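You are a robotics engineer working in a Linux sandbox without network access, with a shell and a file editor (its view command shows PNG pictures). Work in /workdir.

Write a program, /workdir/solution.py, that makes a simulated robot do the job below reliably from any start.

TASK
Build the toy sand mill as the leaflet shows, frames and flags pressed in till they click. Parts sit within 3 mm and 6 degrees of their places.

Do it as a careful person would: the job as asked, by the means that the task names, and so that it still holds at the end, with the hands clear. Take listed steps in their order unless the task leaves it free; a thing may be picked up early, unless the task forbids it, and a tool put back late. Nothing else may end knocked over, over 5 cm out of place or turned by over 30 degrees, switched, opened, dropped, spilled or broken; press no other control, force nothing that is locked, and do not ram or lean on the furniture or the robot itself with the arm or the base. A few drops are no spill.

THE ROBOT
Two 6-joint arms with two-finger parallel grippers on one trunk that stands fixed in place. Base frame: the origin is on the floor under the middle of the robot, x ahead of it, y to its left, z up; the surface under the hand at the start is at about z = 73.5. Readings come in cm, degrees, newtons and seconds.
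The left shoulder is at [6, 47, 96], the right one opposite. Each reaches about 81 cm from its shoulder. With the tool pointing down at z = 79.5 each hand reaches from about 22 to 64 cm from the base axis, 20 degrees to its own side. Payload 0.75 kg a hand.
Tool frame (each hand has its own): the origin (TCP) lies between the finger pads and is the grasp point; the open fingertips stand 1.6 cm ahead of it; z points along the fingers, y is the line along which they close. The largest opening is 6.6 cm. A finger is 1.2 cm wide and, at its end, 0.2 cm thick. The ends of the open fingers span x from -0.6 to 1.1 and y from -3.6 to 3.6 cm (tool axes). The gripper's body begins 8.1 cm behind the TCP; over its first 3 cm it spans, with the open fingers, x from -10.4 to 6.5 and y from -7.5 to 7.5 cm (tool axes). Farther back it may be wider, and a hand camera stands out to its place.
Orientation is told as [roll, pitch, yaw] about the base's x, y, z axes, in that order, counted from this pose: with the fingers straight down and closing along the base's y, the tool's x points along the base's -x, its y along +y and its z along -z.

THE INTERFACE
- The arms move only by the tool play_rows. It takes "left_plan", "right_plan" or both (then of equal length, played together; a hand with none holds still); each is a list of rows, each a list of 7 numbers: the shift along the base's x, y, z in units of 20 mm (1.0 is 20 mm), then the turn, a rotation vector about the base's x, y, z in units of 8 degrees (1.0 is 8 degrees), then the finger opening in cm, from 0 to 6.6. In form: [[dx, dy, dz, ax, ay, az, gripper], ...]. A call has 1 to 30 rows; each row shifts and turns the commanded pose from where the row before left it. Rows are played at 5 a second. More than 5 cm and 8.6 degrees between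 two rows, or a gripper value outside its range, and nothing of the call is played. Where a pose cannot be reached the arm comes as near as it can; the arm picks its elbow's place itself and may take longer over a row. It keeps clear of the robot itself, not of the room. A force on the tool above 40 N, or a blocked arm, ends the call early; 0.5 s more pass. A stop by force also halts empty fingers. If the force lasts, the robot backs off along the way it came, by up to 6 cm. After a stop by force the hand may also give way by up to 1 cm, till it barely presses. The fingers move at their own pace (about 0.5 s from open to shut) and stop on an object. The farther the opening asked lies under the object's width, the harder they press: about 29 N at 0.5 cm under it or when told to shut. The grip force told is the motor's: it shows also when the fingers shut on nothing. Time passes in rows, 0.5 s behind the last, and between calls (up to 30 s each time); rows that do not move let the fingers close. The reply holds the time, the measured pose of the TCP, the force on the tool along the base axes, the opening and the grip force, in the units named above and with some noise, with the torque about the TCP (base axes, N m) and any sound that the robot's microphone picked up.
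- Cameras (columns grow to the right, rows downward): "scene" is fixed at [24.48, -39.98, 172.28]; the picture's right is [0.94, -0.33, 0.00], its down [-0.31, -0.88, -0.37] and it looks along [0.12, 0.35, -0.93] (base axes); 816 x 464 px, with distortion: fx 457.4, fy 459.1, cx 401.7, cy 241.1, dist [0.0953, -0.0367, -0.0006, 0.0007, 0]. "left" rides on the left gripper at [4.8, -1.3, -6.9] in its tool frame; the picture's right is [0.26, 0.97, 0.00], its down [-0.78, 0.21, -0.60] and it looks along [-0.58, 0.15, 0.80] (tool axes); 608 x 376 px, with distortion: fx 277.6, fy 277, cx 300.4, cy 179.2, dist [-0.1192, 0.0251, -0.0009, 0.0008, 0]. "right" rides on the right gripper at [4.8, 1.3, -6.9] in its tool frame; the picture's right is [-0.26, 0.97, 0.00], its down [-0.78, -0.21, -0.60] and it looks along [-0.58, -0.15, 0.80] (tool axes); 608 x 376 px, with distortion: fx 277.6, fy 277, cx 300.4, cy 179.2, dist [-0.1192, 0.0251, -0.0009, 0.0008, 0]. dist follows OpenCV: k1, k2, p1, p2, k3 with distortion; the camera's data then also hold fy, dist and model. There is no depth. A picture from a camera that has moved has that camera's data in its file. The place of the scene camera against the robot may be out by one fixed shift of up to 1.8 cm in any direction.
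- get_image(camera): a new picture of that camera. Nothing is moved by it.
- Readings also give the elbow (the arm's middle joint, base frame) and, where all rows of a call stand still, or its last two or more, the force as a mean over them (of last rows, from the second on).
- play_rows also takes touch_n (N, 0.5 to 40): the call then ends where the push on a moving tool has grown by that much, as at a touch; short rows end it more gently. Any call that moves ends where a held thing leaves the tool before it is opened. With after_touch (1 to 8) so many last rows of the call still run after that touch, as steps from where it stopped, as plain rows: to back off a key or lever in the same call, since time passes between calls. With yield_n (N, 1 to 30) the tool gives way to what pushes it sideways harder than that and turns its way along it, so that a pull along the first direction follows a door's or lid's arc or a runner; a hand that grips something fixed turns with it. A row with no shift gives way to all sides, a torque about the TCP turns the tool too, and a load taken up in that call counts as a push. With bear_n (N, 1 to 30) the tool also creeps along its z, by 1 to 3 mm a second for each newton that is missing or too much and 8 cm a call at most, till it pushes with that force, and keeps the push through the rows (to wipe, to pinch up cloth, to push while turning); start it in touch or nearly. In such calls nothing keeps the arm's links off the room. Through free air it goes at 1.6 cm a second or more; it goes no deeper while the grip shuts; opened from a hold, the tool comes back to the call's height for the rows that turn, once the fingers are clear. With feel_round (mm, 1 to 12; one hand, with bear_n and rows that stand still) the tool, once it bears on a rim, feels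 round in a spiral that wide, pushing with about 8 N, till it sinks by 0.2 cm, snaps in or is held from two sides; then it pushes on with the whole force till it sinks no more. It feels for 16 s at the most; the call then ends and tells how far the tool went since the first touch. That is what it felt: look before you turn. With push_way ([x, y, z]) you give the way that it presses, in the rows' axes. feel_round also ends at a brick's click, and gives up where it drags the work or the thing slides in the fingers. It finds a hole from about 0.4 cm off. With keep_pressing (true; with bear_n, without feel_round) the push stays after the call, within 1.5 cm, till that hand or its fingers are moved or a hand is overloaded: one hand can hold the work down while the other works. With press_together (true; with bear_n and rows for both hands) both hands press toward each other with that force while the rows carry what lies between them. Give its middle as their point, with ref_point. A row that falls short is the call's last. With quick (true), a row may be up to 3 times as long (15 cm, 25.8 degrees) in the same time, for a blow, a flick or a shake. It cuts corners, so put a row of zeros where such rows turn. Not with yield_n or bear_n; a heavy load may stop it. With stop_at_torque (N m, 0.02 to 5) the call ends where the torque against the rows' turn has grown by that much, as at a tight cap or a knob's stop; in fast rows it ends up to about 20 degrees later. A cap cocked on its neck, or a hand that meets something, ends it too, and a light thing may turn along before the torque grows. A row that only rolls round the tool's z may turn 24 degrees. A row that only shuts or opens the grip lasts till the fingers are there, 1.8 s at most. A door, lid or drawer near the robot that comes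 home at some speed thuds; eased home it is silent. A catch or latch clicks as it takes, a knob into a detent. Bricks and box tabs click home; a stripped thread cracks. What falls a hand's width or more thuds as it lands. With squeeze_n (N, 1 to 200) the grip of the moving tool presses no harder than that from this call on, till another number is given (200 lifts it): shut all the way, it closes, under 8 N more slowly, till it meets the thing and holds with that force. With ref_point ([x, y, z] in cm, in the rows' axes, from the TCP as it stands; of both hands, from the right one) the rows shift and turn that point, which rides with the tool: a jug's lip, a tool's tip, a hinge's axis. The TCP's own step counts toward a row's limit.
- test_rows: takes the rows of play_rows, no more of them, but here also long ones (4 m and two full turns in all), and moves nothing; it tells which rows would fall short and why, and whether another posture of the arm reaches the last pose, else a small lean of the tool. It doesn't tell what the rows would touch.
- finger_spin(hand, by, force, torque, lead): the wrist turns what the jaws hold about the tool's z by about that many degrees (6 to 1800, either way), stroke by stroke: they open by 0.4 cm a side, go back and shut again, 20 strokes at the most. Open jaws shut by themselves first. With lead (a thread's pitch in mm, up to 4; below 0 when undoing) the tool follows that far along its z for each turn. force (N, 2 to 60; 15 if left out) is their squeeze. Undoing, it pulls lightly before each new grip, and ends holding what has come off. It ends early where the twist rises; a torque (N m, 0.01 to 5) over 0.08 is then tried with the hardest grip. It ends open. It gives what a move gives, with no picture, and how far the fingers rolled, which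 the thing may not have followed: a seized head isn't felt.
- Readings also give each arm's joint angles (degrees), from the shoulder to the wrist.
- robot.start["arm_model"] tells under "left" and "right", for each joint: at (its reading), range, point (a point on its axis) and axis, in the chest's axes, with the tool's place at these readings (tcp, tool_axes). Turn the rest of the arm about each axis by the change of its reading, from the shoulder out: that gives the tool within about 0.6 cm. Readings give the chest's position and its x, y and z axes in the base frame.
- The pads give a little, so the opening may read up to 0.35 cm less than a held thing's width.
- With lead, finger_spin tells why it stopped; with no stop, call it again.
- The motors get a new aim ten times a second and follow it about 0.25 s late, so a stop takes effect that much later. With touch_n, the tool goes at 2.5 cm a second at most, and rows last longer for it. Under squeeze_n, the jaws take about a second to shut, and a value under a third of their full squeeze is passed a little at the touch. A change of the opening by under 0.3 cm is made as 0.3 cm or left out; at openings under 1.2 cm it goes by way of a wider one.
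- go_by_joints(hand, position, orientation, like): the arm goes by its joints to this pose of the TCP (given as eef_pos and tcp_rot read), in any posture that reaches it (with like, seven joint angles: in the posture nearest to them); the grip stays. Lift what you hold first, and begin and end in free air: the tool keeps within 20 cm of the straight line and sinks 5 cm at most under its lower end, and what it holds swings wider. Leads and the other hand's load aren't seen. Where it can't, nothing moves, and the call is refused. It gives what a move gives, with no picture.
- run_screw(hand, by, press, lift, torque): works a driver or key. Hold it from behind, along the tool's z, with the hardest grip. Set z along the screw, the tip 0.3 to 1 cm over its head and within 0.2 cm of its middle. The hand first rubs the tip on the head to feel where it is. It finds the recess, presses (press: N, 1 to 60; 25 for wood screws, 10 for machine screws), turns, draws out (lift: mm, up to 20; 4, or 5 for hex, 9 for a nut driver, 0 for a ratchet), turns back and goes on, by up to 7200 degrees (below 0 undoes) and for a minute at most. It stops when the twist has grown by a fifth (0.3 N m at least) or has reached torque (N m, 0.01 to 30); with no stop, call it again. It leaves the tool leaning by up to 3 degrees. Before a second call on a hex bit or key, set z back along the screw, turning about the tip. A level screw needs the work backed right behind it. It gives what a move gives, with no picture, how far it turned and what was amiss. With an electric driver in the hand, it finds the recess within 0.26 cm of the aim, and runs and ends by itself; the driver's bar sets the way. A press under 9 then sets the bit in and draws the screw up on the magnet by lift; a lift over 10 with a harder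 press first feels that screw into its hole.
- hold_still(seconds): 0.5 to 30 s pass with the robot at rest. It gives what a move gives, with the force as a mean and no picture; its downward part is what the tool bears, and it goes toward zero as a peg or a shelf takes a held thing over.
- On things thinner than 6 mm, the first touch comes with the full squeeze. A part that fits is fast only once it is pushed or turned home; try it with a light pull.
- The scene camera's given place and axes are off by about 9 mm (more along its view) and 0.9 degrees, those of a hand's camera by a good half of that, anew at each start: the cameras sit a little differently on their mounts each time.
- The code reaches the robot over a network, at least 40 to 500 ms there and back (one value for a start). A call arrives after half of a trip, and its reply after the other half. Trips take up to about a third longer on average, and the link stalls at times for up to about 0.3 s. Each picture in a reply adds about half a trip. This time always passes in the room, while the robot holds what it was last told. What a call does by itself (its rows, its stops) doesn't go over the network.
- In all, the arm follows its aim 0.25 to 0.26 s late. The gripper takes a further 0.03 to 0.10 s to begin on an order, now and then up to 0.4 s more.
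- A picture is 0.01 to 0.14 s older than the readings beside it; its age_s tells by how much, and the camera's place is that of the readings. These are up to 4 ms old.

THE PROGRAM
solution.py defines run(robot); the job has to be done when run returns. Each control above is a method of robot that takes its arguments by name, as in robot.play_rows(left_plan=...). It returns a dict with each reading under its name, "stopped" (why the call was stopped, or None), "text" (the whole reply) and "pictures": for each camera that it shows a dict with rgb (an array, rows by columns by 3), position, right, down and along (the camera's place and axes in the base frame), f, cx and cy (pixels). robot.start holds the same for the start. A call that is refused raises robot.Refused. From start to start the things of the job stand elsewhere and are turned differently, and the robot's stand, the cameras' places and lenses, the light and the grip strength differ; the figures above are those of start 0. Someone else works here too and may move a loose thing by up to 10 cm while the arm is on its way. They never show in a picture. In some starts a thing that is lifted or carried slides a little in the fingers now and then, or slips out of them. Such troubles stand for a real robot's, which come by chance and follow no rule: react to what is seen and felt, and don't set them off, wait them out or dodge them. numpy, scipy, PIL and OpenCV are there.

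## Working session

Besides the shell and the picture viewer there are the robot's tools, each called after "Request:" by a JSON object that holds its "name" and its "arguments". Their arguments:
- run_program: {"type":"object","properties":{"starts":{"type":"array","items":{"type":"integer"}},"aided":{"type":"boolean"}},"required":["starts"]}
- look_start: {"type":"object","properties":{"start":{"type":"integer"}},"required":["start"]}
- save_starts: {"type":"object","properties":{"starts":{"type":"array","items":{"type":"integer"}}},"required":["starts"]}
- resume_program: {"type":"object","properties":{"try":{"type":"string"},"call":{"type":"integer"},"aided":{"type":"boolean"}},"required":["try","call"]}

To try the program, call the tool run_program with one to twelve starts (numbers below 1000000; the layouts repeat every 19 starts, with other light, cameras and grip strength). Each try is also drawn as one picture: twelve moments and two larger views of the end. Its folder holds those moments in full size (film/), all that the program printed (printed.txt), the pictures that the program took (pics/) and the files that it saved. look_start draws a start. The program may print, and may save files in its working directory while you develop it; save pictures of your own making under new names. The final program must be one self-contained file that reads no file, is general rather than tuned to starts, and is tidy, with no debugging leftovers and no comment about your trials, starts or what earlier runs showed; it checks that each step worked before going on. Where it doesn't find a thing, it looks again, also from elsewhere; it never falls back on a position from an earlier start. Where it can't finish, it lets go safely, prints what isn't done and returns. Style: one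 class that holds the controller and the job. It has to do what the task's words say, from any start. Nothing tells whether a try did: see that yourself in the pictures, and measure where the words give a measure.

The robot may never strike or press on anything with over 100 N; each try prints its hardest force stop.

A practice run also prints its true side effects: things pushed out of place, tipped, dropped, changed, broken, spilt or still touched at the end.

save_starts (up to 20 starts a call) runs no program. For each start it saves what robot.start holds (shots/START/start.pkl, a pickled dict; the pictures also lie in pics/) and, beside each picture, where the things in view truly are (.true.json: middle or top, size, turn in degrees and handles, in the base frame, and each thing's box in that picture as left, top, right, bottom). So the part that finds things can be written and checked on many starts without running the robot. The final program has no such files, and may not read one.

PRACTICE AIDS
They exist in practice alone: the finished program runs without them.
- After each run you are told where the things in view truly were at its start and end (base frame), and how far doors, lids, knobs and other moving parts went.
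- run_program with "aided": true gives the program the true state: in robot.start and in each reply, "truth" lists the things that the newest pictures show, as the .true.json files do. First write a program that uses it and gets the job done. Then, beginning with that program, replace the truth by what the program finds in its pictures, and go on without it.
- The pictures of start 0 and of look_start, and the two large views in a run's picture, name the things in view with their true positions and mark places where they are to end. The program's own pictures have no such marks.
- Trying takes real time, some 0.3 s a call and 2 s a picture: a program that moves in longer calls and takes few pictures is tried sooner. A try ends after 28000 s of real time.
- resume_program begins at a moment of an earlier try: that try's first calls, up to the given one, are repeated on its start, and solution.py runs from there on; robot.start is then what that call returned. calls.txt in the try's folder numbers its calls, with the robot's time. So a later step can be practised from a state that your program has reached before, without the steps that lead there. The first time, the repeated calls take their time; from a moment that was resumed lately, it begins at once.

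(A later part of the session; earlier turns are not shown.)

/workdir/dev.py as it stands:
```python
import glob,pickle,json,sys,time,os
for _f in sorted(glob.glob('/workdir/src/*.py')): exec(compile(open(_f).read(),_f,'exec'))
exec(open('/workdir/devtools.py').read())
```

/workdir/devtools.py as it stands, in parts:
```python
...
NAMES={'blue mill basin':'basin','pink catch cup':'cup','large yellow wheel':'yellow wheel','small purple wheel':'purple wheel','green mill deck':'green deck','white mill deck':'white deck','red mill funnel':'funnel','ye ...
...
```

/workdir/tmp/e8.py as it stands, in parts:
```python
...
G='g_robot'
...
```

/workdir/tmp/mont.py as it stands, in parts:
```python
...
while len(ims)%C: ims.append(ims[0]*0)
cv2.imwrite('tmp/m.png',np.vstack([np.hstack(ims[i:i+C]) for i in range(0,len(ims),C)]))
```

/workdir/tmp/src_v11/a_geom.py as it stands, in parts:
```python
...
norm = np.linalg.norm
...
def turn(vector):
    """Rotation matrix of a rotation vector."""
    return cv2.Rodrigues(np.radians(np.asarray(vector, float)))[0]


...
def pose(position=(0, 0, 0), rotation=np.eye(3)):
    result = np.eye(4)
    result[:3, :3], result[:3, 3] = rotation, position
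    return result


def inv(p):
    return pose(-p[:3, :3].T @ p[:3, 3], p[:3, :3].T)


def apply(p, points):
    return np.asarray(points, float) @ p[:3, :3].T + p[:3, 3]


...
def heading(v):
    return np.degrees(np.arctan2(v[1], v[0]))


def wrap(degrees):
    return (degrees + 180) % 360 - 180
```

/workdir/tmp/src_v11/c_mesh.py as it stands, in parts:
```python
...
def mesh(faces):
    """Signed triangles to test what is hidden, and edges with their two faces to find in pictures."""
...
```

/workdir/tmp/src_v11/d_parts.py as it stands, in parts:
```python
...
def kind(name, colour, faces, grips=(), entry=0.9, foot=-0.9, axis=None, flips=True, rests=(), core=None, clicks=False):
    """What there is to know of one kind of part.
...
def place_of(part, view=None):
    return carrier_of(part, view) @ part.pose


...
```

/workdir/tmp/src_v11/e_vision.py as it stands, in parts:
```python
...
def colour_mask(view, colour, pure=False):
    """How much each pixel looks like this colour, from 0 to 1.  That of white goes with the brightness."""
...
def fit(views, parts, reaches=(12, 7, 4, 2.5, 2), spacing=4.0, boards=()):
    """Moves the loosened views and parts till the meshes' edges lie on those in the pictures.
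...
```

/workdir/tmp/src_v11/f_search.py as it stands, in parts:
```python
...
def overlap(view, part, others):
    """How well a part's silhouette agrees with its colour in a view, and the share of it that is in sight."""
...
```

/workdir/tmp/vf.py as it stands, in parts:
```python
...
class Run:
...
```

```bash
cd /workdir && sed -n "/^STEP 8 /,/^STEP 9 /p" runs/030_start199/log.txt | head -60 | cut -c1-220; cat tmp/vf.py; cat devwrap.py | head -170
```

```text
STEP 8 white deck [340 t455 cpu100]
 plan [340 t455 cpu100] white deck [47.13 35.57 74.43] left [47.2 35.3 75.7] yaw99 tilt30 roll-1 w 5.2 direct
  travel [341 t461 cpu100] l [47.1 30.3 86.1] yaw69 tilt-0 roll0 q [22. 25. 94.  0. 61. 91.] err 0.2 0.2
  fit#68 white deck  s0.81 n157 [ 0.01 -0.17  0.05 -0.35  1.24 -0.1 ] | views [0.81]
  fit#69 white deck  s0.81 n158 [ 0.01 -0.17  0.05 -0.36  1.26 -0.1 ] | views [0.81]
  travel [343 t464 cpu101] l [47.5 34.2 80.5] yaw99 tilt30 roll0 q [ 28.  40.  85. -25.  75. 137.] err 0.1 0.4
  fit#70 white deck  s0.89 n338 [-0.07  0.09 -0.01  0.43 -0.07 -0.13] | views [0.8 1. ]
    nudge [ 0.01 -0.11 -0.09  0.14 -0.21 -0.13]
    nudge [-0.02 -0.08 -0.12  0.13 -0.2  -0.2 ]
    nudge [-0.24 -0.01 -0.25  0.38  0.67 -0.24]
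    nudge [-0.16 -0.02 -0.15  0.31  0.48 -0.12]
    nudge [-0.1   0.02 -0.03  0.3   0.57 -0.07]
  fit#71 white deck held s0.81 n119 [ 0.12 -0.08 -0.08  0.31  0.55 -0.31] | views [0.81]
  fit#72 white deck held s0.34 n60 [ 0.61 -0.11 -0.53  9.05  1.94 12.22] | views [0.34]
  fit#73 white deck held s0.13 n26 [-0.75 -0.12 -0.24 -1.54 -3.24 -2.32] | views [0.13]
  fit#74 white deck held s0.02 n3 [-0.02 -0.03 -0.49 -7.88 11.75 -6.67] | views [0.02]
  fit#75 white deck held s0.21 n43 [-0.61  0.01  0.05 -9.21 -7.31 -5.75] | views [0.21]
 picked [353 t475 cpu102] w 5.1 m0.35 [-0.4   0.11 -0.47 -7.82 28.41 -7.6 ]
   route not clear l [34.4 -3.1 94.1] yaw-57 tilt63 roll1
  travel [356 t487 cpu102] l [34.4 -3.1 94.1] yaw-57 tilt63 roll1 q [  62.   21.  107. -156.   13.  158.] err 0.3 0.5
  travel [357 t489 cpu103] r [ 27.1 -11.7  97.8] yaw45 tilt30 roll0 q [ 64.  -4. 116. -14.  40.  27.] err 0.1 0.0
  fit#76 white deck held s0.09 n33 [-0.17 -0.14 -0.04  0.91 -1.41 -1.74] | base s0.97 [ 0.2   0.15  0.12  0.13 -0.21  0.16] | views [0.59 0.02]
  fit#77 white deck held s0.17 n35 [ 0.04  0.05  0.04 -1.89 -4.17  0.47] | views [0.17]
  fit#78 white deck held s0.30 n49 [-0.45 -0.1   0.66  6.44 -0.32 -4.09] | views [0.3]
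  fit#79 white deck held s0.01 n1 [-0.24  0.07  0.29 -2.13 -0.61 -0.44] | views [0.01]
  fit#80 white deck held s0.13 n15 [ 0.5   0.04  0.22  0.71  9.77 -1.88] | views [0.13]
  fit#81 white deck held s0.08 n20 [-0.03 -0.05  0.06  6.45  2.57 -2.34] | views [0.08]
    nudge [ 1.73 -0.46  0.96 11.81 -4.98  8.49]
    nudge [-1.11  0.13 -1.31 16.61  0.59  5.44]
    nudge [ 1.43 -0.26  0.91 11.56 -5.87  8.75]
  fit#82 white deck held s0.27 n72 [-0.08 -0.03  0.21 -1.46  1.48  2.99] | base s0.92 [-0.22 -0.31 -0.4  -0.06  0.01 -0.07] | views [0.54 0.21]
  fit#83 white deck held s0.31 n80 [-0.09 -0.05  0.21 -1.93  1.58  3.43] | base s0.92 [-0.28 -0.45 -0.01  0.07  0.07 -0.35] | views [0.58 0.27]
  fit#84 white deck held s0.38 n62 [-0.27 -0.14  0.07 -2.78  1.54  6.03] | views [0.38]
  fit#85 white deck held s0.34 n49 [ 0.81  0.08  0.14 -0.97 12.92  5.14] | views [0.34]
  fit#86 white deck held s0.20 n27 [ 0.01 -0.02  0.13 -7.42 -1.39  0.89] | views [0.2]
  fit#87 white deck held s0.11 n24 [ -0.4   -0.14   0.09   3.65 -10.5    2.19] | views [0.11]
  fit#88 white deck held s0.05 n7 [ 0.6  -0.09  0.37  2.42  2.79  3.75] | views [0.05]
    nudge [-0.36 -0.25 -0.46 15.67 -2.57  6.92]
     at [0.47 0.23 1.66]
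     at [ 0.33 -0.11  1.88]
     at [1.95 0.02 2.95]
     at [1.16 0.3  2.23]
     at [0.94 0.11 2.32]
     at [-1.02  0.08  1.19]
     at [1.51 0.12 2.47]
     at [1.31 0.2  2.17]
  lower [373 t508 cpu105] False [18.08  4.86  3.44]
    nudge [-0.03 -0.22  0.12 17.43  2.92  4.75]
  fit#89 white deck held s0.11 n28 [-0.19 -0.07 -0.26 -0.11 -3.6   2.06] | base s1.00 [ 0.36  0.05  0.21 -0.23 -0.15  2.55] | views [0.66 0.04]
  fit#90 white deck held s0.12 n33 [-0.23 -0.02 -0.12  1.57 -1.15 -0.15] | base s1.00 [-0.09  0.17  0.1  -0.24 -0.3   3.55] | views [0.66 0.17]
  fit#91 white deck held s0.69 n66 [ 0.36  0.21  0.38  0.74 16.66  5.7 ] | views [0.69]
  fit#92 white deck held s0.04 n5 [ 0.04  0.01 -0.04 -0.02  7.35  5.85] | views [0.04]
  fit#93 white deck held s0.41 n57 [ 0.26 -0.   -0.07  0.3  -0.52  3.64] | views [0.41]
  fit#94 white deck held s0.05 n9 [-0.23 -0.   -0.19 -0.7   3.63  2.64] | views [0.05]
  fit#95 white deck held s0.02 n2 [ 0.13 -0.15 -0.01 -4.47 -3.87  0.94] | views [0.02]
    nudge [ 0.12 -0.73  0.23  6.1  -1.17  4.37]
    nudge [ 0.21 -0.15  0.14  6.06  0.82  2.93]
    nudge [ 0.05 -0.22  0.22  5.24  1.05  1.62]
  fit#96 white deck held s0.52 n128 [-0.07  0.29 -0.03 -1.92  0.77 -1.45] | base s0.97 [ 0.16 -0.06  0.59 -0.09  0.4  -1.24] | views [0.73 0.45]
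  fit#97 white deck held s0.40 n95 [-0.16  0.3   0.06  0.16  0.4  -3.69] | base s0.97 [ 0.05  0.1   0.14  0.16  0.09 -1.05] | views [0.7  0.44]
import sys; sys.path.insert(0,'/workdir')
from dev import *
exec(open('/workdir/devwrap.py').read())
class Refused(Exception): pass
import __main__; __main__.Refused=Refused
class Run:
    def __init__(s,run):
        s.d=glob.glob(f'/workdir/runs/{run}')[0]; s.R=load(s.d); s.G=[r for r in s.R if r[0]=='get_image']; s.off=[]; s.f=open(s.d+'/fits.pkl','rb')
        try:
            while True: o=s.f.tell(); KU(s.f).load(); s.off.append(o)
        except Exception: pass
    def view(s,l):
        v=make_view(pic(s.G[l.pic]),l.arm.white,l.first)
        add_hands(v,l.arm.hand,dict(l.tools,**{l.arm.hand:l.first@inv(l.arm.mount)}),l.widths)
        vars(v).update(vars(l)); return v
    def fit(s,k):
        s.f.seek(s.off[k]); n,L,parts,a=KU(s.f).load(); return [s.view(l) for l in L],parts,a
    def state(s,tag):
        b=MillBuilder.__new__(MillBuilder); vars(b).update(KU(open(f'{s.d}/state_{tag}.pkl','rb')).load()); return b
if __name__=='__main__':
    ims=[]; size=int(os.environ.get('S',400)); cols=int(os.environ.get('C',4))
    for a in sys.argv[1:]:
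        if '_' in a: r=Run(a); continue
        V,P,A=r.fit(int(a.strip('br')))
        if 'b' not in a: fit(V,P,*A); print(a,P[-1].kind.name,'%.2f'%P[-1].score,ps(place_of(P[-1],V[-1])))
        for v in V: ims.append(draw(v,P,size,None if os.environ.get('ALL') else [P[-1]],a+v.arm.hand[0],int(os.environ.get('PAD',15)),raw='r' in a))
    sheet(ims,min(cols,len(ims)))

class Rec:
    "records every call; pictures stay in pics/"
    def __init__(s,robot):
        s.r=robot; s.start=robot.start; s.Refused=robot.Refused; s.n=0; s.pics=0; s.f=open('rec.pkl','wb'); s.truth={}
        pickle.dump(('start',{},robot.start),s.f)
    def __getattr__(s,name):
        def call(**kw):
            o=getattr(s.r,name)(**kw); s.n+=1
            if name=='get_image': s.pics+=1; s.seen=o.get('truth',[])
            pickle.dump((name,kw,dict(o,pictures={c:{k:v for k,v in p.items() if k!='rgb'} for c,p in (o.get('pictures') or {}).items()})),s.f); s.f.flush()
            return o
        return call

import traceback,io
class KP(pickle.Pickler):
    def persistent_id(s,o):
        if isinstance(o,NS) and KINDS.get(getattr(o,'name',None)) is o: return o.name
class KU(pickle.Unpickler):
    def persistent_load(s,n): return KINDS[n]
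LOG=None
def log(*a): print(*a,file=LOG or sys.stdout,flush=True)
def ps(p): return '%s %s'%(p[:3,3].round(2),turn_of(p).round(1))
def ts(t): return '%s yaw%.0f tilt%.0f roll%.0f'%(t[:3,3].round(1),wrap(heading(t[:,1])-90),np.degrees(np.arctan2(-t[2,0],-t[2,2])),np.degrees(np.arcsin(t[2,1])))
_fit=fit; DEV=NS(b=None,f=None,n=0,quiet=0)
def fit(views,parts,*a):
    b=DEV.b; keep=b and not DEV.quiet and all(hasattr(v,'pic') for v in views)
    if keep:
        lite=[NS(**{k:x for k,x in vars(v).items() if k not in('image','hsv','masks','blocked','unsure','screens')}) for v in views]
        KP(DEV.f).dump((b.robot.n,lite,parts,a)); DEV.f.flush(); before=[x.pose for x in (parts[-1],parts[0],views[0])]
    _fit(views,parts,*a)
    if keep:
        p=parts[-1]; log('  fit#%d'%DEV.n,p.kind.name,'held' if p.base and p.base.hand else '','s%.2f n%d'%(p.score,p.support),offset(before[0],p.pose),*(('| base s%.2f'%parts[0].score,offset(before[1],parts[0].pose)) if len(parts)>1 else ()),'| views',np.array([v.score for v in views])); DEV.n+=1
_search=search
def search(*a):
    DEV.quiet+=1
    try: p=_search(*a)
    finally: DEV.quiet-=1
    if DEV.b and len(a[0])>1: log('  search',a[1].name,p and ('m%.2f d%.2f'%(p.merit,p.detail),middle_of(p),round(angle(p.pose[:3,2],Z))))
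    return p
STD=('stops so far','time','left_','right_','chest','left joints','right joints')
class Dev(MillBuilder):
    def __init__(s,robot):
        global LOG
        LOG=open('log.txt','w'); super().__init__(Rec(robot)); DEV.b=s; DEV.f=open('fits.pkl','wb'); s.k=0; s.notes=[]
    def at(s): return '[%d t%.0f cpu%.0f]'%(s.robot.n,s.reply['time'],time.process_time())
    def look(s,arm,picture=None):
        v=super().look(arm,picture)
        if picture is None: v.pic=s.robot.pics-1; v.widths={h:a.width for h,a in s.arms.items()}; v.first=v.pose
        return v
    def take_in(s,r):
        super().take_in(r); x=[l for l in r['text'].split('\n') if not l.startswith(STD)]
        if x and s.robot.n: log('  !!',s.at(),x)
    def save(s,tag):
        f=open('state_%s.pkl'%tag,'wb'); KP(f).dump({k:v for k,v in vars(s).items() if k!='robot'}); f.close()
    def plan(s,part,goal):
        s.save('plan%d'%s.robot.n); o=super().plan(part,goal)
        log(' plan',s.at(),part.kind.name,middle_of(part),o[0].hand,ts(o[2]),'w',o[1].width,'direct' if o[3] is goal else 'via '+ps(o[3].pose)); return o
    def play(s,arm,c):
        super().play(arm,c)
        if getattr(s,'trace',None): log('     at',apply(arm.pose,s.trace[1])-apply(*s.trace))
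    def lower(s,arm,part,home):
        s.trace=(home,apply(part.pose,part.kind.foot))
        try: o=super().lower(arm,part,home)
        finally: s.trace=None
        log('  lower',s.at(),o,offset(arm.pose,home)[3:])
        if not o: s.notes.append('%d:miss'%s.k)
        return o
    def press(s,*a):
        o=super().press(*a)
        if not o: s.notes.append('%d:noclick'%s.k)
        return o
    def pick(s,part,goal):
        o=super().pick(part,goal); log(' picked',s.at(),'w',o[0].width,'m%.2f'%part.merit,offset(inv(o[0].hold.tool),nearest_twin(part.kind,part.pose,inv(o[0].hold.tool)))); return o
    def sits(s,*a):
        o=super().sits(*a)
        if not o: s.report('redo')
        return o
    def report(s,x):
        log('MISHAP',s.at(),x); s.notes.append('%d:%s'%(s.k,x))
    def travel(s,arm,tool):
        super().travel(arm,tool); e=offset(arm.pose,tool); log('  travel',s.at(),arm.hand[0],ts(tool),'q',arm.q.round(),'err %.1f %.1f'%(norm(e[:3]),norm(e[3:])))
    def route(s,arm,tool):
        o=super().route(arm,tool)
        if not o[1]: log('   route not clear',arm.hand[0],ts(tool))
        return o
    def nudge(s,arm,*a):
        e=super().nudge(arm,*a); getattr(s,'trace',None) or log('    nudge',e); return e
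    def push(s,arm,q,point,force,*a):
        super().push(arm,q,point,force,*a); log('   push',s.at(),force,apply(arm.pose@inv(forward(arm.hand,q)),point)-point,offset(forward(arm.hand,q),arm.pose),s.reply[arm.hand+'_wrist_force'],'w',arm.width)
    def place(s,arm,part,site):
        try: return super().place(arm,part,site)
        finally: log(' placed',s.at(),part.kind.name,misfit(part.kind,place_of(part),s.site_pose(site)),ps(part.pose),s.true(part.kind.name))
    def true(s,name):
        T=getattr(s.robot,'seen',[]); B=[t for t in T if 'basin' in t['name']]; P=[t for t in T if NAMES.get(t['name'])==name]
        if not B: return 'ABS '+' '.join('%s y%.0f t%d'%(t['centre'],t['yaw'],t['tilt']) for t in P)
        b=pose(np.array(B[0]['centre'])-.8*Z,turn(Z*B[0]['yaw']))
        return 'TRUE '+' '.join('%s y%.0f t%d'%(apply(inv(b),t['centre']),wrap(t['yaw']-B[0]['yaw']),t['tilt']) for t in P)+' basin %s %s'%(B[0]['centre'],B[0]['yaw'])
    def do_step(s,*a):
        s.save('step%d'%s.k); log('STEP',s.k,a[0].name,s.at())
        try: super().do_step(*a)
        except RuntimeError as e:
            if a[0].name not in ('flag','cup','yellow wheel','purple wheel'): raise
            s.report('GIVEN UP'); s.free_hands()
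            for t in [t for t in s.things if t.kind is a[0] and t.seat is None][:1]: s.things=[x for x in s.things if x is not t]
        s.k+=1
    def set_basin(s):
        s.save('basin'); log('BASIN',s.at(),[a.bias for a in s.arms.values()]); super().set_basin()
```

```bash
cd /workdir && sed -n 1,55p src/f_search.py; sed -n 1,85p src/e_vision.py; cat > tmp/t30.py <<'E'
exec(open('tmp/vf.py').read().split("if __name__")[0])
r=Run('030_start199')
ims=[]
for k in (71,72,73,74,75):
    V,P,A=r.fit(k); fit(V,P,*A); print(k,P[0].score,P[0].detail,overlap(V[0],P[0],[]))
v=V[0]
m=colour_mask(v,'white')
im=np.hstack([(np.clip(v.image,0,1)*255).astype(np.uint8)[...,::-1],np.repeat((m*255).astype(np.uint8)[...,None],3,2)])
cv2.imwrite('tmp/m.png',im)
E
python tmp/t30.py
```

```text
# ------------------------------------------------------------------------------------ search
# Parts are looked for in a plan of the table: columns go along x, rows along y.

CELL, PLAN_LEVEL, PLAN_CORNER, PLAN_SIZE = 0.2, TABLE + 1.2, np.array([10.0, -70.0]), (360, 680)
TABLE_TOP = np.array([[18.0, -64.0], [69.0, 58.0]])     # Where a part can lie within the arms' reach.


def cells_of(view, points):
    """Where in the plan the camera sees these points."""
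    rays = points - view.pose[:3, 3]
    flat = view.pose[:2, 3] + rays[:, :2] * (PLAN_LEVEL - view.pose[2, 3]) / np.minimum(rays[:, 2:], -1)
    return (flat - PLAN_CORNER) / CELL


def silhouette(view, shape, place, flatten, canvas):
    """Draws a mesh filled on the canvas; `flatten` takes its points there."""
    corners = np.round(16 * flatten(apply(place, shape.corners))).astype(np.int32)
    for face in np.flatnonzero(((apply(inv(place), view.pose[:3, 3]) - shape.anchors) * shape.normals).sum(1) > 0):
        cv2.fillPoly(canvas, [corners[shape.cuts[face]:shape.cuts[face + 1]]], 1, shift=4)
    return canvas


def cover(view, parts):
    """The pixels that these parts take."""
    canvas = np.zeros_like(view.blocked)
    for part in parts:
        if apply(inv(view.pose), middle_of(part))[2] > 3:
            silhouette(view, part.kind.mesh, place_of(part, view), lambda points: pixels_of(view, points), canvas)
    return canvas


def evidence(view, colour, others, level, pure=False):
    """The pixels that show a colour to this level, and those in which nothing else is in the way."""
    in_the_way = [other for other in others if other.kind.colour not in ("wood", "blue")]
    hidden = np.maximum(view.blocked, cv2.dilate(cover(view, in_the_way), np.ones((5, 5))))
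    if colour in ("wood", "blue"):
        hidden = np.max([hidden] + [colour_mask(view, plastic, True) for plastic in PLASTICS], 0)
    mask = soft(colour_mask(view, colour, pure) - level, 0.1)
    alike = cover(view, [other for other in others if other.kind.colour in ALIKE.get(colour, (colour,))])
    mask *= 1 - np.maximum(view.blocked, cv2.dilate(alike, np.ones((5, 5))))
    return mask, np.maximum(1 - hidden, mask)


def overlap(view, part, others):
    """How well a part's silhouette agrees with its colour in a view, and the share of it that is in sight."""
    shape, level = cover(view, [part]), 0.5
    if part.kind.colour == "white" and shape.any():
        level = max(0.8 * float(np.percentile(colour_mask(view, "white")[shape > 0], 60)), level)
    mask, free = evidence(view, part.kind.colour, others, level)
    both, around = (shape * mask).sum(), (cv2.dilate(shape, np.ones((11, 11))) * mask).sum()
    inside = in_picture(view, pixels_of(view, apply(place_of(part, view), part.kind.cloud[::5])), 0).mean()
    return both / ((shape * free).sum() + around - both + 1), inside * (shape * free).sum() / (shape.sum() + 1)


def resting_poses(its_kind, step):
# ------------------------------------------------------------------------------------ vision

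# Hue, its tolerance and the least saturation of each plastic, after white balance.
HUES = {"pink": (333, 14, 0.22), "red": (358, 11, 0.40), "orange": (19, 6.5, 0.55), "yellow": (48, 8.5, 0.52),
        "blue": (219, 14, 0.38), "purple": (272, 22, 0.28), "wood": (31, 11, 0.22)}
# The same for glossy faces, which take on some of the colour of what they mirror.
GLEAMS = {"pink": (330, 45, 0.2), "red": (346, 24, 0.3), "orange": (26, 16, 0.62), "yellow": (55, 13, 0.42),
          "purple": (282, 38, 0.2)}
ALIKE = {"pink": ("pink", "red"), "red": ("pink", "red")}
PLASTICS = "pink", "red", "orange", "yellow", "green", "blue", "purple"


def soft(value, width):
    return np.clip(0.5 + value / width, 0, 1)


def white_of(rgb):
    """Colour of the brightest neutral surfaces in a picture."""
    pixels = cv2.blur(rgb, (3, 3))[::2, ::2].reshape(-1, 3).astype(np.float32)
    pixels = pixels[pixels.min(1) > 0.72 * pixels.max(1)]
    pixels = pixels[pixels.max(1) < 253]
    return np.median(pixels[pixels[:, 0] >= np.percentile(pixels[:, 0], 88)], 0)


def make_view(picture, white, camera_pose):
    """A white-balanced picture with its lens and its pose.  Large black areas are hands, and blocked."""
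    image = picture["rgb"].astype(np.float32) / white.astype(np.float32)
    view = SimpleNamespace(
        image=image, hsv=cv2.cvtColor(cv2.GaussianBlur(image, (0, 0), 0.7), cv2.COLOR_RGB2HSV), masks={},
        pose=camera_pose, stiffness=None, size=np.array(image.shape[1::-1]),
        focal=np.array([picture["f"], picture.get("fy", picture["f"])]),
        centre=np.array([picture["cx"], picture["cy"]]), lens=np.array(picture.get("dist", np.zeros(5)), float))
    black = (colour_mask(view, "black") > 0.5) & (view.hsv[..., 1] < 0.45)
    view.blocked = cv2.dilate(cv2.erode(black.astype(np.float32), np.ones((7, 7))), np.ones((9, 9)))
    return view


def finger_pixels(view, tool, width):
    """The pixels that a hand's fingers cover."""
    canvas = np.zeros_like(view.blocked)
    for side in (-1, 1):
        rings = [apply(inv(view.pose) @ tool, finger_ring(back, side, width)) for back in range(8)]
        for corners in map(np.vstack, zip(rings, rings[1:])):
            if corners[:, 2].min() > 1:
                cv2.fillConvexPoly(canvas, cv2.convexHull(np.round(project(view, corners)).astype(np.int32)), 1)
    return canvas


def add_hands(view, own, tools, widths):
    """Blocks all fingers in a view.  What they hide is known in depth, so only their outline is unsure."""
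    pixels = {hand: finger_pixels(view, tools[hand], widths[hand]) for hand in SIDE}
    inner = [cv2.erode(pixels[hand], np.ones((7, 7) if hand == own else (9, 9))) for hand in SIDE]
    view.blocked = np.maximum(view.blocked, cv2.dilate(np.maximum(*pixels.values()), np.ones((5, 5))))
    view.unsure = view.blocked * (1 - np.maximum(*inner))
    view.screens = [screen_of(finger_mesh(widths[hand], (7.6, 5.5, 0)), inv(view.pose) @ tools[hand])
                    for hand in SIDE if pixels[hand].any()]
    view.tools = tools


def hue_mask(view, middle, tolerance, least):
    hue, saturation, value = cv2.split(view.hsv)
    return (soft(tolerance - np.abs(wrap(hue - middle)), 3) * soft(saturation - least, 0.12)
            * soft(saturation * value - 0.08, 0.04))


def colour_mask(view, colour, pure=False):
    """How much each pixel looks like this colour, from 0 to 1.  That of white goes with the brightness."""
    if (colour, pure) not in view.masks:
        _, saturation, value = cv2.split(view.hsv)
        if colour == "black":
            mask = soft(0.38 - value, 0.08) * soft(0.10 - saturation * value, 0.03)
        elif colour == "white":
            mask = soft(0.22 - saturation, 0.1) * np.maximum(value - 0.3, 0) / 0.6
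        elif colour == "green":
            red, green, blue = cv2.split(cv2.GaussianBlur(view.image, (0, 0), 0.7) + 0.02)
            mask = (soft(0.76 - (red + blue) / 2 / green, 0.2) * soft(green / red - 0.97, 0.1)
                    * soft(green / blue - 1.15, 0.1))
        else:
            mask = hue_mask(view, *HUES[colour])
            if colour in GLEAMS and not pure:
                mask = np.maximum(mask, hue_mask(view, *GLEAMS[colour]))
        view.masks[colour, pure] = mask.astype(np.float32)
    return view.masks[colour, pure]


71 0.8095238095238095 0.3551020408163266 (np.float32(0.1914832), np.float64(0.6544226438026185))
72 0.3389830508474576 -0.17570621468926553 (np.float32(0.2917271), np.float64(0.6253127081924942))
73 0.13333333333333333 -0.2005128205128204 (np.float32(0.43484637), np.float64(0.7382773217334362))
74 0.02158273381294964 -0.0942446043165468 (np.float32(0.33886516), np.float64(0.5822819554363535))
75 0.2097560975609756 -0.1507317073170732 (np.float32(0.8268552), np.float64(0.422854849167876))
```

View /workdir/tmp/m.png

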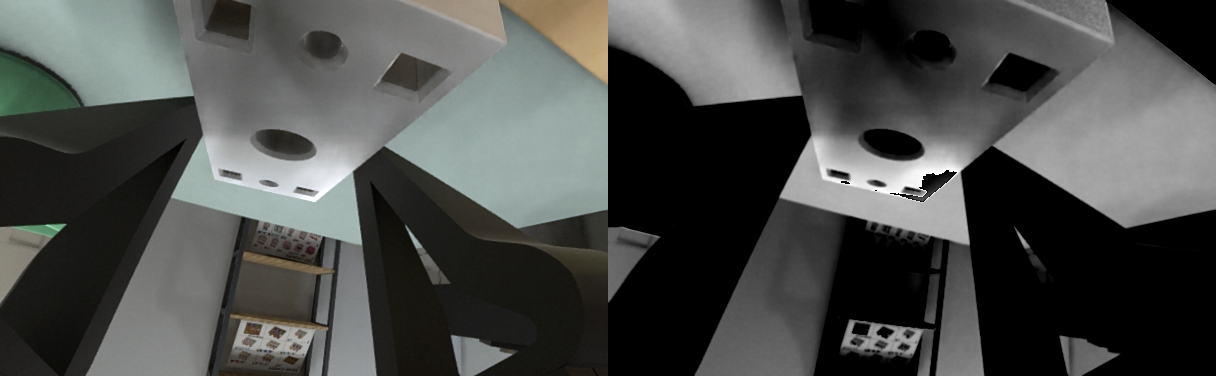

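```bash
cd /workdir && W=200 tmp/fl.sh 030_start199 8 9 'plan|MISHAP|picked|placed|lower|travel' | head -60; sed -n '/^def strain/,/^def raised/p' src/b_kin.py; grep -n "^def " src/b_kin.py; ls runs/*/fits.pkl | wc -l; nproc; df -h . | tail -1
```

```text
 plan [340 t455 cpu100] white deck [47.13 35.57 74.43] left [47.2 35.3 75.7] yaw99 tilt30 roll-1 w 5.2 direct
 travel [341 t461 cpu100] l [47.1 30.3 86.1] yaw69 tilt-0 roll0 q [22. 25. 94. 0. 61. 91.] err 0.2 0.2
 travel [343 t464 cpu101] l [47.5 34.2 80.5] yaw99 tilt30 roll0 q [ 28. 40. 85. -25. 75. 137.] err 0.1 0.4
 picked [353 t475 cpu102] w 5.1 m0.35 [-0.4 0.11 -0.47 -7.82 28.41 -7.6 ]
 travel [356 t487 cpu102] l [34.4 -3.1 94.1] yaw-57 tilt63 roll1 q [ 62. 21. 107. -156. 13. 158.] err 0.3 0.5
 travel [357 t489 cpu103] r [ 27.1 -11.7 97.8] yaw45 tilt30 roll0 q [ 64. -4. 116. -14. 40. 27.] err 0.1 0.0
 lower [373 t508 cpu105] False [18.08 4.86 3.44]
 lower [393 t529 cpu108] False [ 2.43 0.3 -0. ]
 lower [411 t545 cpu110] False [ 1.24 0.29 -0.15]
 lower [427 t560 cpu112] False [ 1.69 0.34 -0.1 ]
 lower [445 t576 cpu114] False [-0.52 0.26 0.19]
 lower [460 t591 cpu117] False [-0.36 0.41 0.6 ]
 lower [478 t609 cpu120] False [-0.21 0.97 -0.09]
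 placed [480 t611 cpu120] white deck [2.13 0.5 ] [0.18 2.94 2.45] [ -22.4 -120.9 8.3] TRUE [-4.26 -1.61 17.5 ] y155 t2
MISHAP [480 t611 cpu120] the white deck does not go in
 placed [480 t611 cpu120] white deck [48.36 41.51] [0.18 2.94 2.45] [ -22.4 -120.9 8.3] TRUE [-4.26 -1.61 17.5 ] y155 t2
 travel [483 t622 cpu120] l [50.1 33.1 78. ] yaw79 tilt53 roll2 q [ 35. 53. 76. -46. 83. 134.] err 0.3 0.9
 travel [487 t632 cpu121] l [36.1 35.2 97.7] yaw-15 tilt-0 roll0 q [ 21. -5. 111. -0. 74. 6.] err 0.3 0.3
 travel [489 t635 cpu121] l [43.9 24.9 97.7] yaw55 tilt-0 roll0 q [30. 16. 84. 0. 79. 85.] err 0.3 0.4
 travel [491 t642 cpu123] l [47.1 38.1 86.9] yaw-77 tilt-0 roll0 q [ 12. 21. 100. 0. 60. -65.] err 0.2 0.3
 plan [492 t642 cpu125] white deck [49.97 33.77 75.17] left [49.9 33.8 76.5] yaw79 tilt14 roll-3 w 5.2 direct
 travel [493 t648 cpu125] l [48.1 28.8 86.8] yaw49 tilt-0 roll0 q [23. 27. 89. -0. 64. 72.] err 0.2 0.1
 travel [495 t650 cpu126] l [49.8 33.5 81.4] yaw79 tilt14 roll-0 q [ 23. 34. 90. -16. 60. 111.] err 0.3 0.3
 picked [506 t662 cpu127] w 5.13 m0.43 [ 0.2 -0.02 0.02 2.74 -0.16 -0.6 ]
 travel [507 t670 cpu127] l [34.4 -7.5 93.8] yaw-40 tilt25 roll3 q [ 67. 41. 54. -14. 64. 31.] err 0.3 0.3
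 travel [508 t673 cpu127] r [ 30.3 -19.4 94.5] yaw75 tilt40 roll0 q [ 36. -9. 133. 49. 33. -76.] err 0.0 0.2
 lower [520 t684 cpu130] False [ 0.8 0.42 -0.1 ]
 lower [538 t702 cpu132] False [ 0.98 0.45 -0.01]
 lower [552 t715 cpu135] False [0.3 0.26 0.11]
 lower [572 t734 cpu137] False [0.2 0.35 0.34]
 lower [590 t752 cpu140] False [0.45 0.51 0.39]
 lower [608 t769 cpu142] False [0.31 0.44 0.55]
 lower [622 t782 cpu145] False [0.26 0.42 0.29]
 placed [624 t784 cpu145] white deck [2.12 0.92] [0.9 0.01 1.73] [ -0.4 -145.1 -0.7] TRUE [-3.27 0.7 19. ] y-180 t1
MISHAP [624 t784 cpu145] the white deck does not go in
 travel [626 t792 cpu145] l [49.1 35.4 79.8] yaw79 tilt24 roll-2 q [ 25. 35. 94. -28. 58. 121.] err 0.3 0.5
 lower [638 t804 cpu145] False [0.2 0.87 0.33]
 placed [640 t808 cpu145] white deck [0.68 0.95] [50.34 34.06 75.34] [-10.1 6.8 78.3] TRUE [-3.27 0.7 19. ] y-180 t1
 plan [640 t808 cpu146] white deck [50.33 34.18 75.93] left [50.2 33.7 77.2] yaw-101 tilt-9 roll3 w 5.2 direct
 travel [641 t814 cpu146] l [47. 38.3 87.6] yaw-71 tilt-0 roll0 q [ 12. 20. 99. -0. 61. -59.] err 0.2 0.3
 travel [645 t821 cpu147] l [49.9 33.3 81.3] yaw-102 tilt-8 roll-0 q [ 21. 33. 91. -10. 58. -76.] err 0.4 0.4
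 picked [655 t832 cpu148] w 5.1 m0.66 [ 0.01 0.02 -0.1 -1.42 -0.25 -0. ]
 travel [657 t840 cpu148] l [32.8 -6.8 94.9] yaw142 tilt-20 roll-1 q [ 67. 41. 51. -11. 70. -150.] err 0.5 0.4
 travel [658 t844 cpu148] r [ 29.1 -19.2 95.9] yaw75 tilt40 roll0 q [ 38. -13. 133. 44. 34. -68.] err 0.2 0.4
 lower [674 t860 cpu151] False [3.06 1.35 0.07]
 lower [693 t877 cpu153] True [-0.8 -0.39 -0.01]
 placed [704 t887 cpu155] white deck [0.1 0.85] [-0.04 0.05 16.65] [0.5 0.3 1. ] TRUE [-0.06 0.08 17.2 ] y-180 t0
def strain(q):
    """How awkward a posture is: a stretched or folded elbow, a straight wrist, much roll, a joint near its end."""
    if q is None:
        return np.inf
    near_the_end = max(5 - min((q - JOINT_LOW).min(), (JOINT_HIGH - q).min()), 0)
    return ((max(50 - q[2], 0) / 12) ** 2 + (max(q[2] - 136, 0) / 6) ** 2 + (max(35 - q[4], 0) / 14) ** 2
            + (q[3] / 110) ** 2 + (q[5] / 140) ** 4 + 0.6 * near_the_end)


def raised(hand, tool, height):
14:def chain(hand, q):
28:def forward(hand, q):
32:def jacobian(hand, q, point):
38:def inverse(hand, tool):
52:def overstretched(q):
56:def attitude(yaw, tilt=0.0):
61:def off_the_body(tool):
67:def posture(hand, tool):
73:def strain(q):
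82:def raised(hand, tool, height):
88:def lag(q, way):
96:def joint_path(hand, stops, step):
110
2
/dev/vda        252G  8.5G   73G  11% /
```

```bash
cd /workdir && grep -n '!!' runs/030_start199/log.txt | cut -c1-160; awk '/picked \[506/,/lower \[552/' runs/030_start199/log.txt | sed 's/  */ /g' | cut -c1-170; awk '/picked \[655/,/STEP 9/' runs/030_start199/log.txt | sed 's/  */ /g' | cut -c1-170
```

```text
110:  !! [116 t182 cpu73] ['heard: snap']
145:  !! [148 t221 cpu77] ['heard: snap']
254:  !! [264 t361 cpu89] ['heard: snap']
285:  !! [296 t400 cpu93] ['heard: snap']
791:  !! [769 t984 cpu166] ['heard: snap']
856:  !! [840 t1089 cpu179] ['heard: snap']
 picked [506 t662 cpu127] w 5.13 m0.43 [ 0.2 -0.02 0.02 2.74 -0.16 -0.6 ]
 route not clear l [34.4 -7.5 93.8] yaw-40 tilt25 roll3
 travel [507 t670 cpu127] l [34.4 -7.5 93.8] yaw-40 tilt25 roll3 q [ 67. 41. 54. -14. 64. 31.] err 0.3 0.3
 travel [508 t673 cpu127] r [ 30.3 -19.4 94.5] yaw75 tilt40 roll0 q [ 36. -9. 133. 49. 33. -76.] err 0.0 0.2
 fit#147 white deck held s0.74 n227 [-0.01 -0. 0.01 -0.09 0.01 0.02] | base s0.95 [-0.2 -0.24 0.81 0.05 -0.05 0.99] | views [0.66 0.95]
 fit#148 white deck held s0.74 n234 [-0.01 -0. 0.01 -0.13 0.02 0.03] | base s0.95 [-0.58 -0.31 0.94 -0.01 -0.19 1.05] | views [0.66 0.94]
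 nudge [ 0.02 -0.23 -0.07 0.04 -0.4 0.48]
 fit#149 white deck held s0.80 n238 [ 0. -0. -0. 0.03 0.01 -0.02] | base s0.95 [-0.32 0.13 0.2 -0.14 -0.15 0.18] | views [0.65 0.97]
 fit#150 white deck held s0.81 n256 [-0. 0. 0. -0.1 -0.01 0.04] | base s0.95 [-0.23 -0.06 -0.3 -0.45 0.47 0.12] | views [0.67 0.95]
 nudge [ 0.06 -0.25 -0.02 0.94 0.17 -0.14]
 at [-0.04 0.24 1.17]
 at [-0.02 0.22 1.24]
 at [0.01 0.03 1.21]
 at [0.01 0.06 1.06]
 at [0.05 0.01 0.94]
 at [0.1 0.01 0.91]
 lower [520 t684 cpu130] False [ 0.8 0.42 -0.1 ]
 nudge [ 0.13 -0.24 0.08 -0.63 -0.26 -0.18]
 fit#151 white deck held s0.79 n250 [ 0. -0. -0. -0.01 0.02 0.03] | base s0.93 [-0.39 0.16 0.03 -0.05 -0.23 0.08] | views [0.67 0.91]
 fit#152 white deck held s0.71 n221 [ 0.01 -0. -0.01 0.12 0.01 -0.04] | base s0.93 [-0.13 0.17 0.37 0.4 -0.48 -0.05] | views [0.63 0.91]
 nudge [-0.02 -0.13 0.06 -0.99 -0.5 -0.28]
 nudge [-0.03 -0.09 -0.01 -0.72 -0.46 -0.29]
 fit#153 white deck held s0.81 n253 [ 0. 0. -0. 0.02 -0. -0. ] | base s0.96 [-0.16 0.13 0.03 0.02 0.04 -0.4 ] | views [0.69 0.92]
 fit#154 white deck held s0.72 n224 [ 0. -0. -0. 0.11 0. -0.04] | base s0.96 [-0.35 0.34 0.34 0.33 -0.18 0.25] | views [0.63 0.93]
 nudge [ 0.07 -0.1 -0.18 -0.11 -0.38 -0.22]
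 at [-0.02 0.18 1.22]
 at [-0.01 0.15 1.23]
 at [-0.03 0.06 1.26]
 at [ 0.04 -0.09 1.29]
 at [-0.01 0.18 0.78]
 at [ 0.01 -0.03 0.84]
 at [ 0.01 -0. 0.83]
 at [0.03 0.02 0.82]
 at [ 0.09 -0.11 0.75]
 lower [538 t702 cpu132] False [ 0.98 0.45 -0.01]
 nudge [ 0. -0.17 -0.09 0.08 -0.14 -0.41]
 fit#155 white deck held s0.82 n247 [ 0.02 0.01 -0.03 -0.66 2.78 -0.05] | base s0.93 [-0.18 0.07 0.06 0.08 0.13 0.25] | views [0.67 0.96]
 fit#156 white deck held s0.73 n219 [ 0.02 0.01 -0.03 -0.58 2.79 -0.08] | base s0.96 [-0.31 0.32 0.33 0.29 -0.17 0.41] | views [0.64 0.97]
 nudge [-0.04 -0.23 -0.02 -1.61 -1.14 -0.26]
 nudge [-0.04 -0.21 -0.04 -1.03 -0.68 -0.35]
 nudge [ 0.06 -0.01 0.11 -0.25 -0.39 -0.3 ]
 fit#157 white deck held s0.78 n234 [-0. -0. 0. -0.07 0.01 0.02] | base s0.93 [-0.04 0.04 -0.13 -0.03 -0.03 -0.22] | views [0.67 0.92]
 fit#158 white deck held s0.71 n207 [-0. -0. 0. -0.01 0.02 -0.01] | base s0.94 [ 0.03 -0.24 0.43 0.14 -0.49 -0.06] | views [0.62 0.92]
 nudge [ 0.01 -0.1 0.15 -0.34 -0.4 -0.14]
 at [-0.02 0.03 1.18]
 at [ 0.07 -0.1 1.16]
 at [ 0.02 -0. 0.91]
 at [ 0.06 -0.03 0.87]
 lower [552 t715 cpu135] False [0.3 0.26 0.11]
 picked [655 t832 cpu148] w 5.1 m0.66 [ 0.01 0.02 -0.1 -1.42 -0.25 -0. ]
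 route not clear l [32.8 -6.8 94.9] yaw142 tilt-20 roll-1
 travel [657 t840 cpu148] l [32.8 -6.8 94.9] yaw142 tilt-20 roll-1 q [ 67. 41. 51. -11. 70. -150.] err 0.5 0.4
 travel [658 t844 cpu148] r [ 29.1 -19.2 95.9] yaw75 tilt40 roll0 q [ 38. -13. 133. 44. 34. -68.] err 0.2 0.4
 fit#179 white deck held s0.74 n263 [-0.14 0.07 0.3 -9.78 -0.21 -4.11] | base s0.75 [ 0.65 -0.28 -0.55 0.36 -0.65 -0.89] | views [0.68 0.68]
 fit#180 white deck held s0.75 n267 [-0.14 0.07 0.31 -9.59 -0.19 -4.02] | base s0.72 [ 0.26 -0.14 -0.2 0.44 -0.78 -0.47] | views [0.69 0.64]
 nudge [ 0.07 -0.24 -0.11 4.79 -0.25 1.06]
 nudge [-0.04 -0.14 -0.18 3.34 0.74 0.45]
 nudge [-0.08 -0.1 -0.19 2.54 0.8 0.23]
 fit#181 white deck held s0.71 n247 [ 0.05 0.01 -0. -1.05 0.49 -0.4 ] | base s0.77 [ 0.51 0.21 -0.11 0.07 -0.04 0.16] | views [0.66 0.66]
 fit#182 white deck held s0.67 n239 [ 0.01 -0.01 0.05 1.32 0.61 0.52] | base s0.82 [ 0.42 -0. 0.2 0.17 0.21 0.52] | views [0.62 0.69]
 nudge [ 0.38 0.19 -0.53 3.9 2.38 1.02]
 at [-0.18 0.03 1.81]
 at [-0.25 -0.13 1.76]
 at [-0.19 -0.1 1.67]
 at [-0.04 -0.11 1.68]
 at [-0.03 -0.11 1.69]
 at [-0. -0.17 1.66]
 at [ 0.02 -0.18 1.66]
 at [ 0.03 -0.23 1.66]
 lower [674 t860 cpu151] False [3.06 1.35 0.07]
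 nudge [-0.1 -0.03 -0.09 1.04 0.43 -0.14]
 fit#183 white deck held s0.70 n246 [ 0.03 -0.08 0.03 9.73 -2.89 3.85] | base s0.83 [ 0.37 -0.38 0.39 0.05 -0.43 1.01] | views [0.56 0.73]
 nudge [-0.13 -0.05 -0.68 -4.24 -0.63 -0.85]
 nudge [-0.03 0.08 0.09 -3.96 -1.61 -0.66]
 nudge [-0.03 0.05 0.1 -3.6 -1.89 -0.55]
 fit#184 white deck held s0.69 n246 [-0. 0.01 0.01 -0.43 -0.12 -0.16] | base s0.74 [-0.16 -0.22 0.03 -0.62 0.51 -0.8 ] | views [0.59 0.71]
 nudge [-0.11 -0.03 0.11 -2.76 -1.19 -0.28]
 at [0. 0.03 1.06]
 at [-0.07 0.02 1.17]
 at [-0.06 0.03 1.21]
 at [-0.04 0.02 1.25]
 at [-0.01 0.04 1.27]
 at [ 0.01 -0.03 1.2 ]
 at [-0.03 -0.02 0.92]
 at [0.03 0.03 0.12]
 at [ 0.01 -0.02 0.12]
 lower [693 t877 cpu153] True [-0.8 -0.39 -0.01]
 fit#185 white deck held s0.66 n240 [-0. -0. -0. -0. -0.1 -0.01] | base s0.74 [ 0.05 0.17 -0.03 0.19 -0.03 0.07] | views [0.57 0.68]
 nudge [-0.07 0.01 -0.03 -0.72 -0.37 -0.27]
 nudge [-0.07 0. -0.04 -0.72 -0.37 -0.27]
 nudge [-0.12 -0.01 -0.06 -0.72 -0.37 -0.27]
 nudge [-0.14 -0.07 -0.03 -0.8 -0.31 -0.31]
 nudge [-0.03 -0.07 -0.05 -0.72 -0.37 -0.27]
 fit#186 white deck s0.78 n313 [-0.02 -0.03 -0.08 0.1 -0.31 0.61] | base s0.83 [-0.03 0.04 -0.04 -0.05 0.06 -0.71] | views [0.59 0.83]
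 placed [704 t887 cpu155] white deck [0.1 0.85] [-0.04 0.05 16.65] [0.5 0.3 1. ] TRUE [-0.06 0.08 17.2 ] y-180 t0 basin [35.7, -10.8, 74.3] -39.0
STEP 9 flag [704 t887 cpu155]
```

```bash
cd /workdir && cat > tmp/t31.py <<'E'
exec(open('tmp/vf.py').read().split("if __name__")[0])
r=Run(sys.argv[1])
for k in map(int,sys.argv[2:]):
    V,P,A=r.fit(k); fit(V,P,*A)
    T=r.G[V[0].pic][2]['truth']+r.G[V[-1].pic][2]['truth']
    B=[t for t in T if 'basin' in t['name']][0]
    b=pose(np.array(B['centre'])-.8*Z,turn(Z*B['yaw']))
    out=[]
    for p in P:
        if p.kind.name in('white deck','orange frame'):
            e=apply(inv(P[0].pose),apply(place_of(p,V[-1]),p.kind.mesh.middle))
            C=[(apply(inv(b),t['centre']),t) for t in T if NAMES.get(t['name'])==p.kind.name]
            c,t=min(C,key=lambda c:norm(c[0]-e))
            out.append('%s est%s y%.1f true%s y%.0f t%d'%(p.kind.name[:2],e.round(2),wrap(2*heading((inv(P[0].pose)@place_of(p,V[-1]))[:,0]))/2,c.round(2),wrap(2*(t['yaw']-B['yaw']))/2,t['tilt']))
    print(k,*out,sep='\n   ')
E
python tmp/t31.py 030_start199 149 150 153 157 184; S=500 C=4 python tmp/vf.py 030_start199 149 153 179 184
```

```text
149
   or est[ 4.22 -0.01 13.71] y-0.4 true[ 4.12 -0.01 13.7 ] y-1 t0
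   or est[-4.19 -0.   13.71] y0.1 true[-4.33  0.1  13.7 ] y-1 t0
   wh est[-0.29  1.32 18.88] y-0.8 true[-2.38  1.03 18.6 ] y-1 t0
150
   or est[ 4.21 -0.   13.71] y-0.3 true[ 4.12 -0.01 13.7 ] y-1 t0
   or est[-4.19  0.01 13.71] y0.1 true[-4.33  0.1  13.7 ] y-1 t0
   wh est[-1.04  1.16 18.53] y-0.7 true[-2.38  1.03 18.6 ] y-1 t0
153
   or est[ 4.23  0.   13.72] y-0.2 true[ 4.12 -0.01 13.7 ] y-1 t0
   or est[-4.16  0.   13.7 ] y0.1 true[-4.33  0.1  13.7 ] y-1 t0
   wh est[-0.45  1.16 19.02] y0.6 true[-2.46  0.97 19.1 ] y0 t1
157
   or est[ 4.25  0.04 13.71] y-0.3 true[ 4.12 -0.01 13.7 ] y-1 t0
   or est[-4.17  0.01 13.7 ] y0.0 true[-4.26  0.02 13.7 ] y-1 t0
   wh est[-0.42  0.83 19.08] y0.4 true[-2.64  0.56 19.1 ] y-1 t1
184
   or est[ 4.3   0.04 13.7 ] y-0.3 true[ 4.12 -0.01 13.7 ] y0 t0
   or est[-4.17  0.03 13.7 ] y0.1 true[-4.2  -0.06 13.7 ] y0 t0
   wh est[-0.59  1.07 18.8 ] y1.4 true[-0.66  1.14 18.8 ] y1 t4
149 white deck 0.80 [34.11 -7.9  91.4 ] [ -0.3   0.2 -40. ]
153 white deck 0.81 [33.97 -7.97 91.94] [ -0.2   0.6 -39. ]
179 white deck 0.74 [32.86 -7.48 92.62] [-10.5   3.8 -38.7]
184 white deck 0.69 [35.67 -9.24 91.6 ] [  3.1   2.9 -37.3]
```

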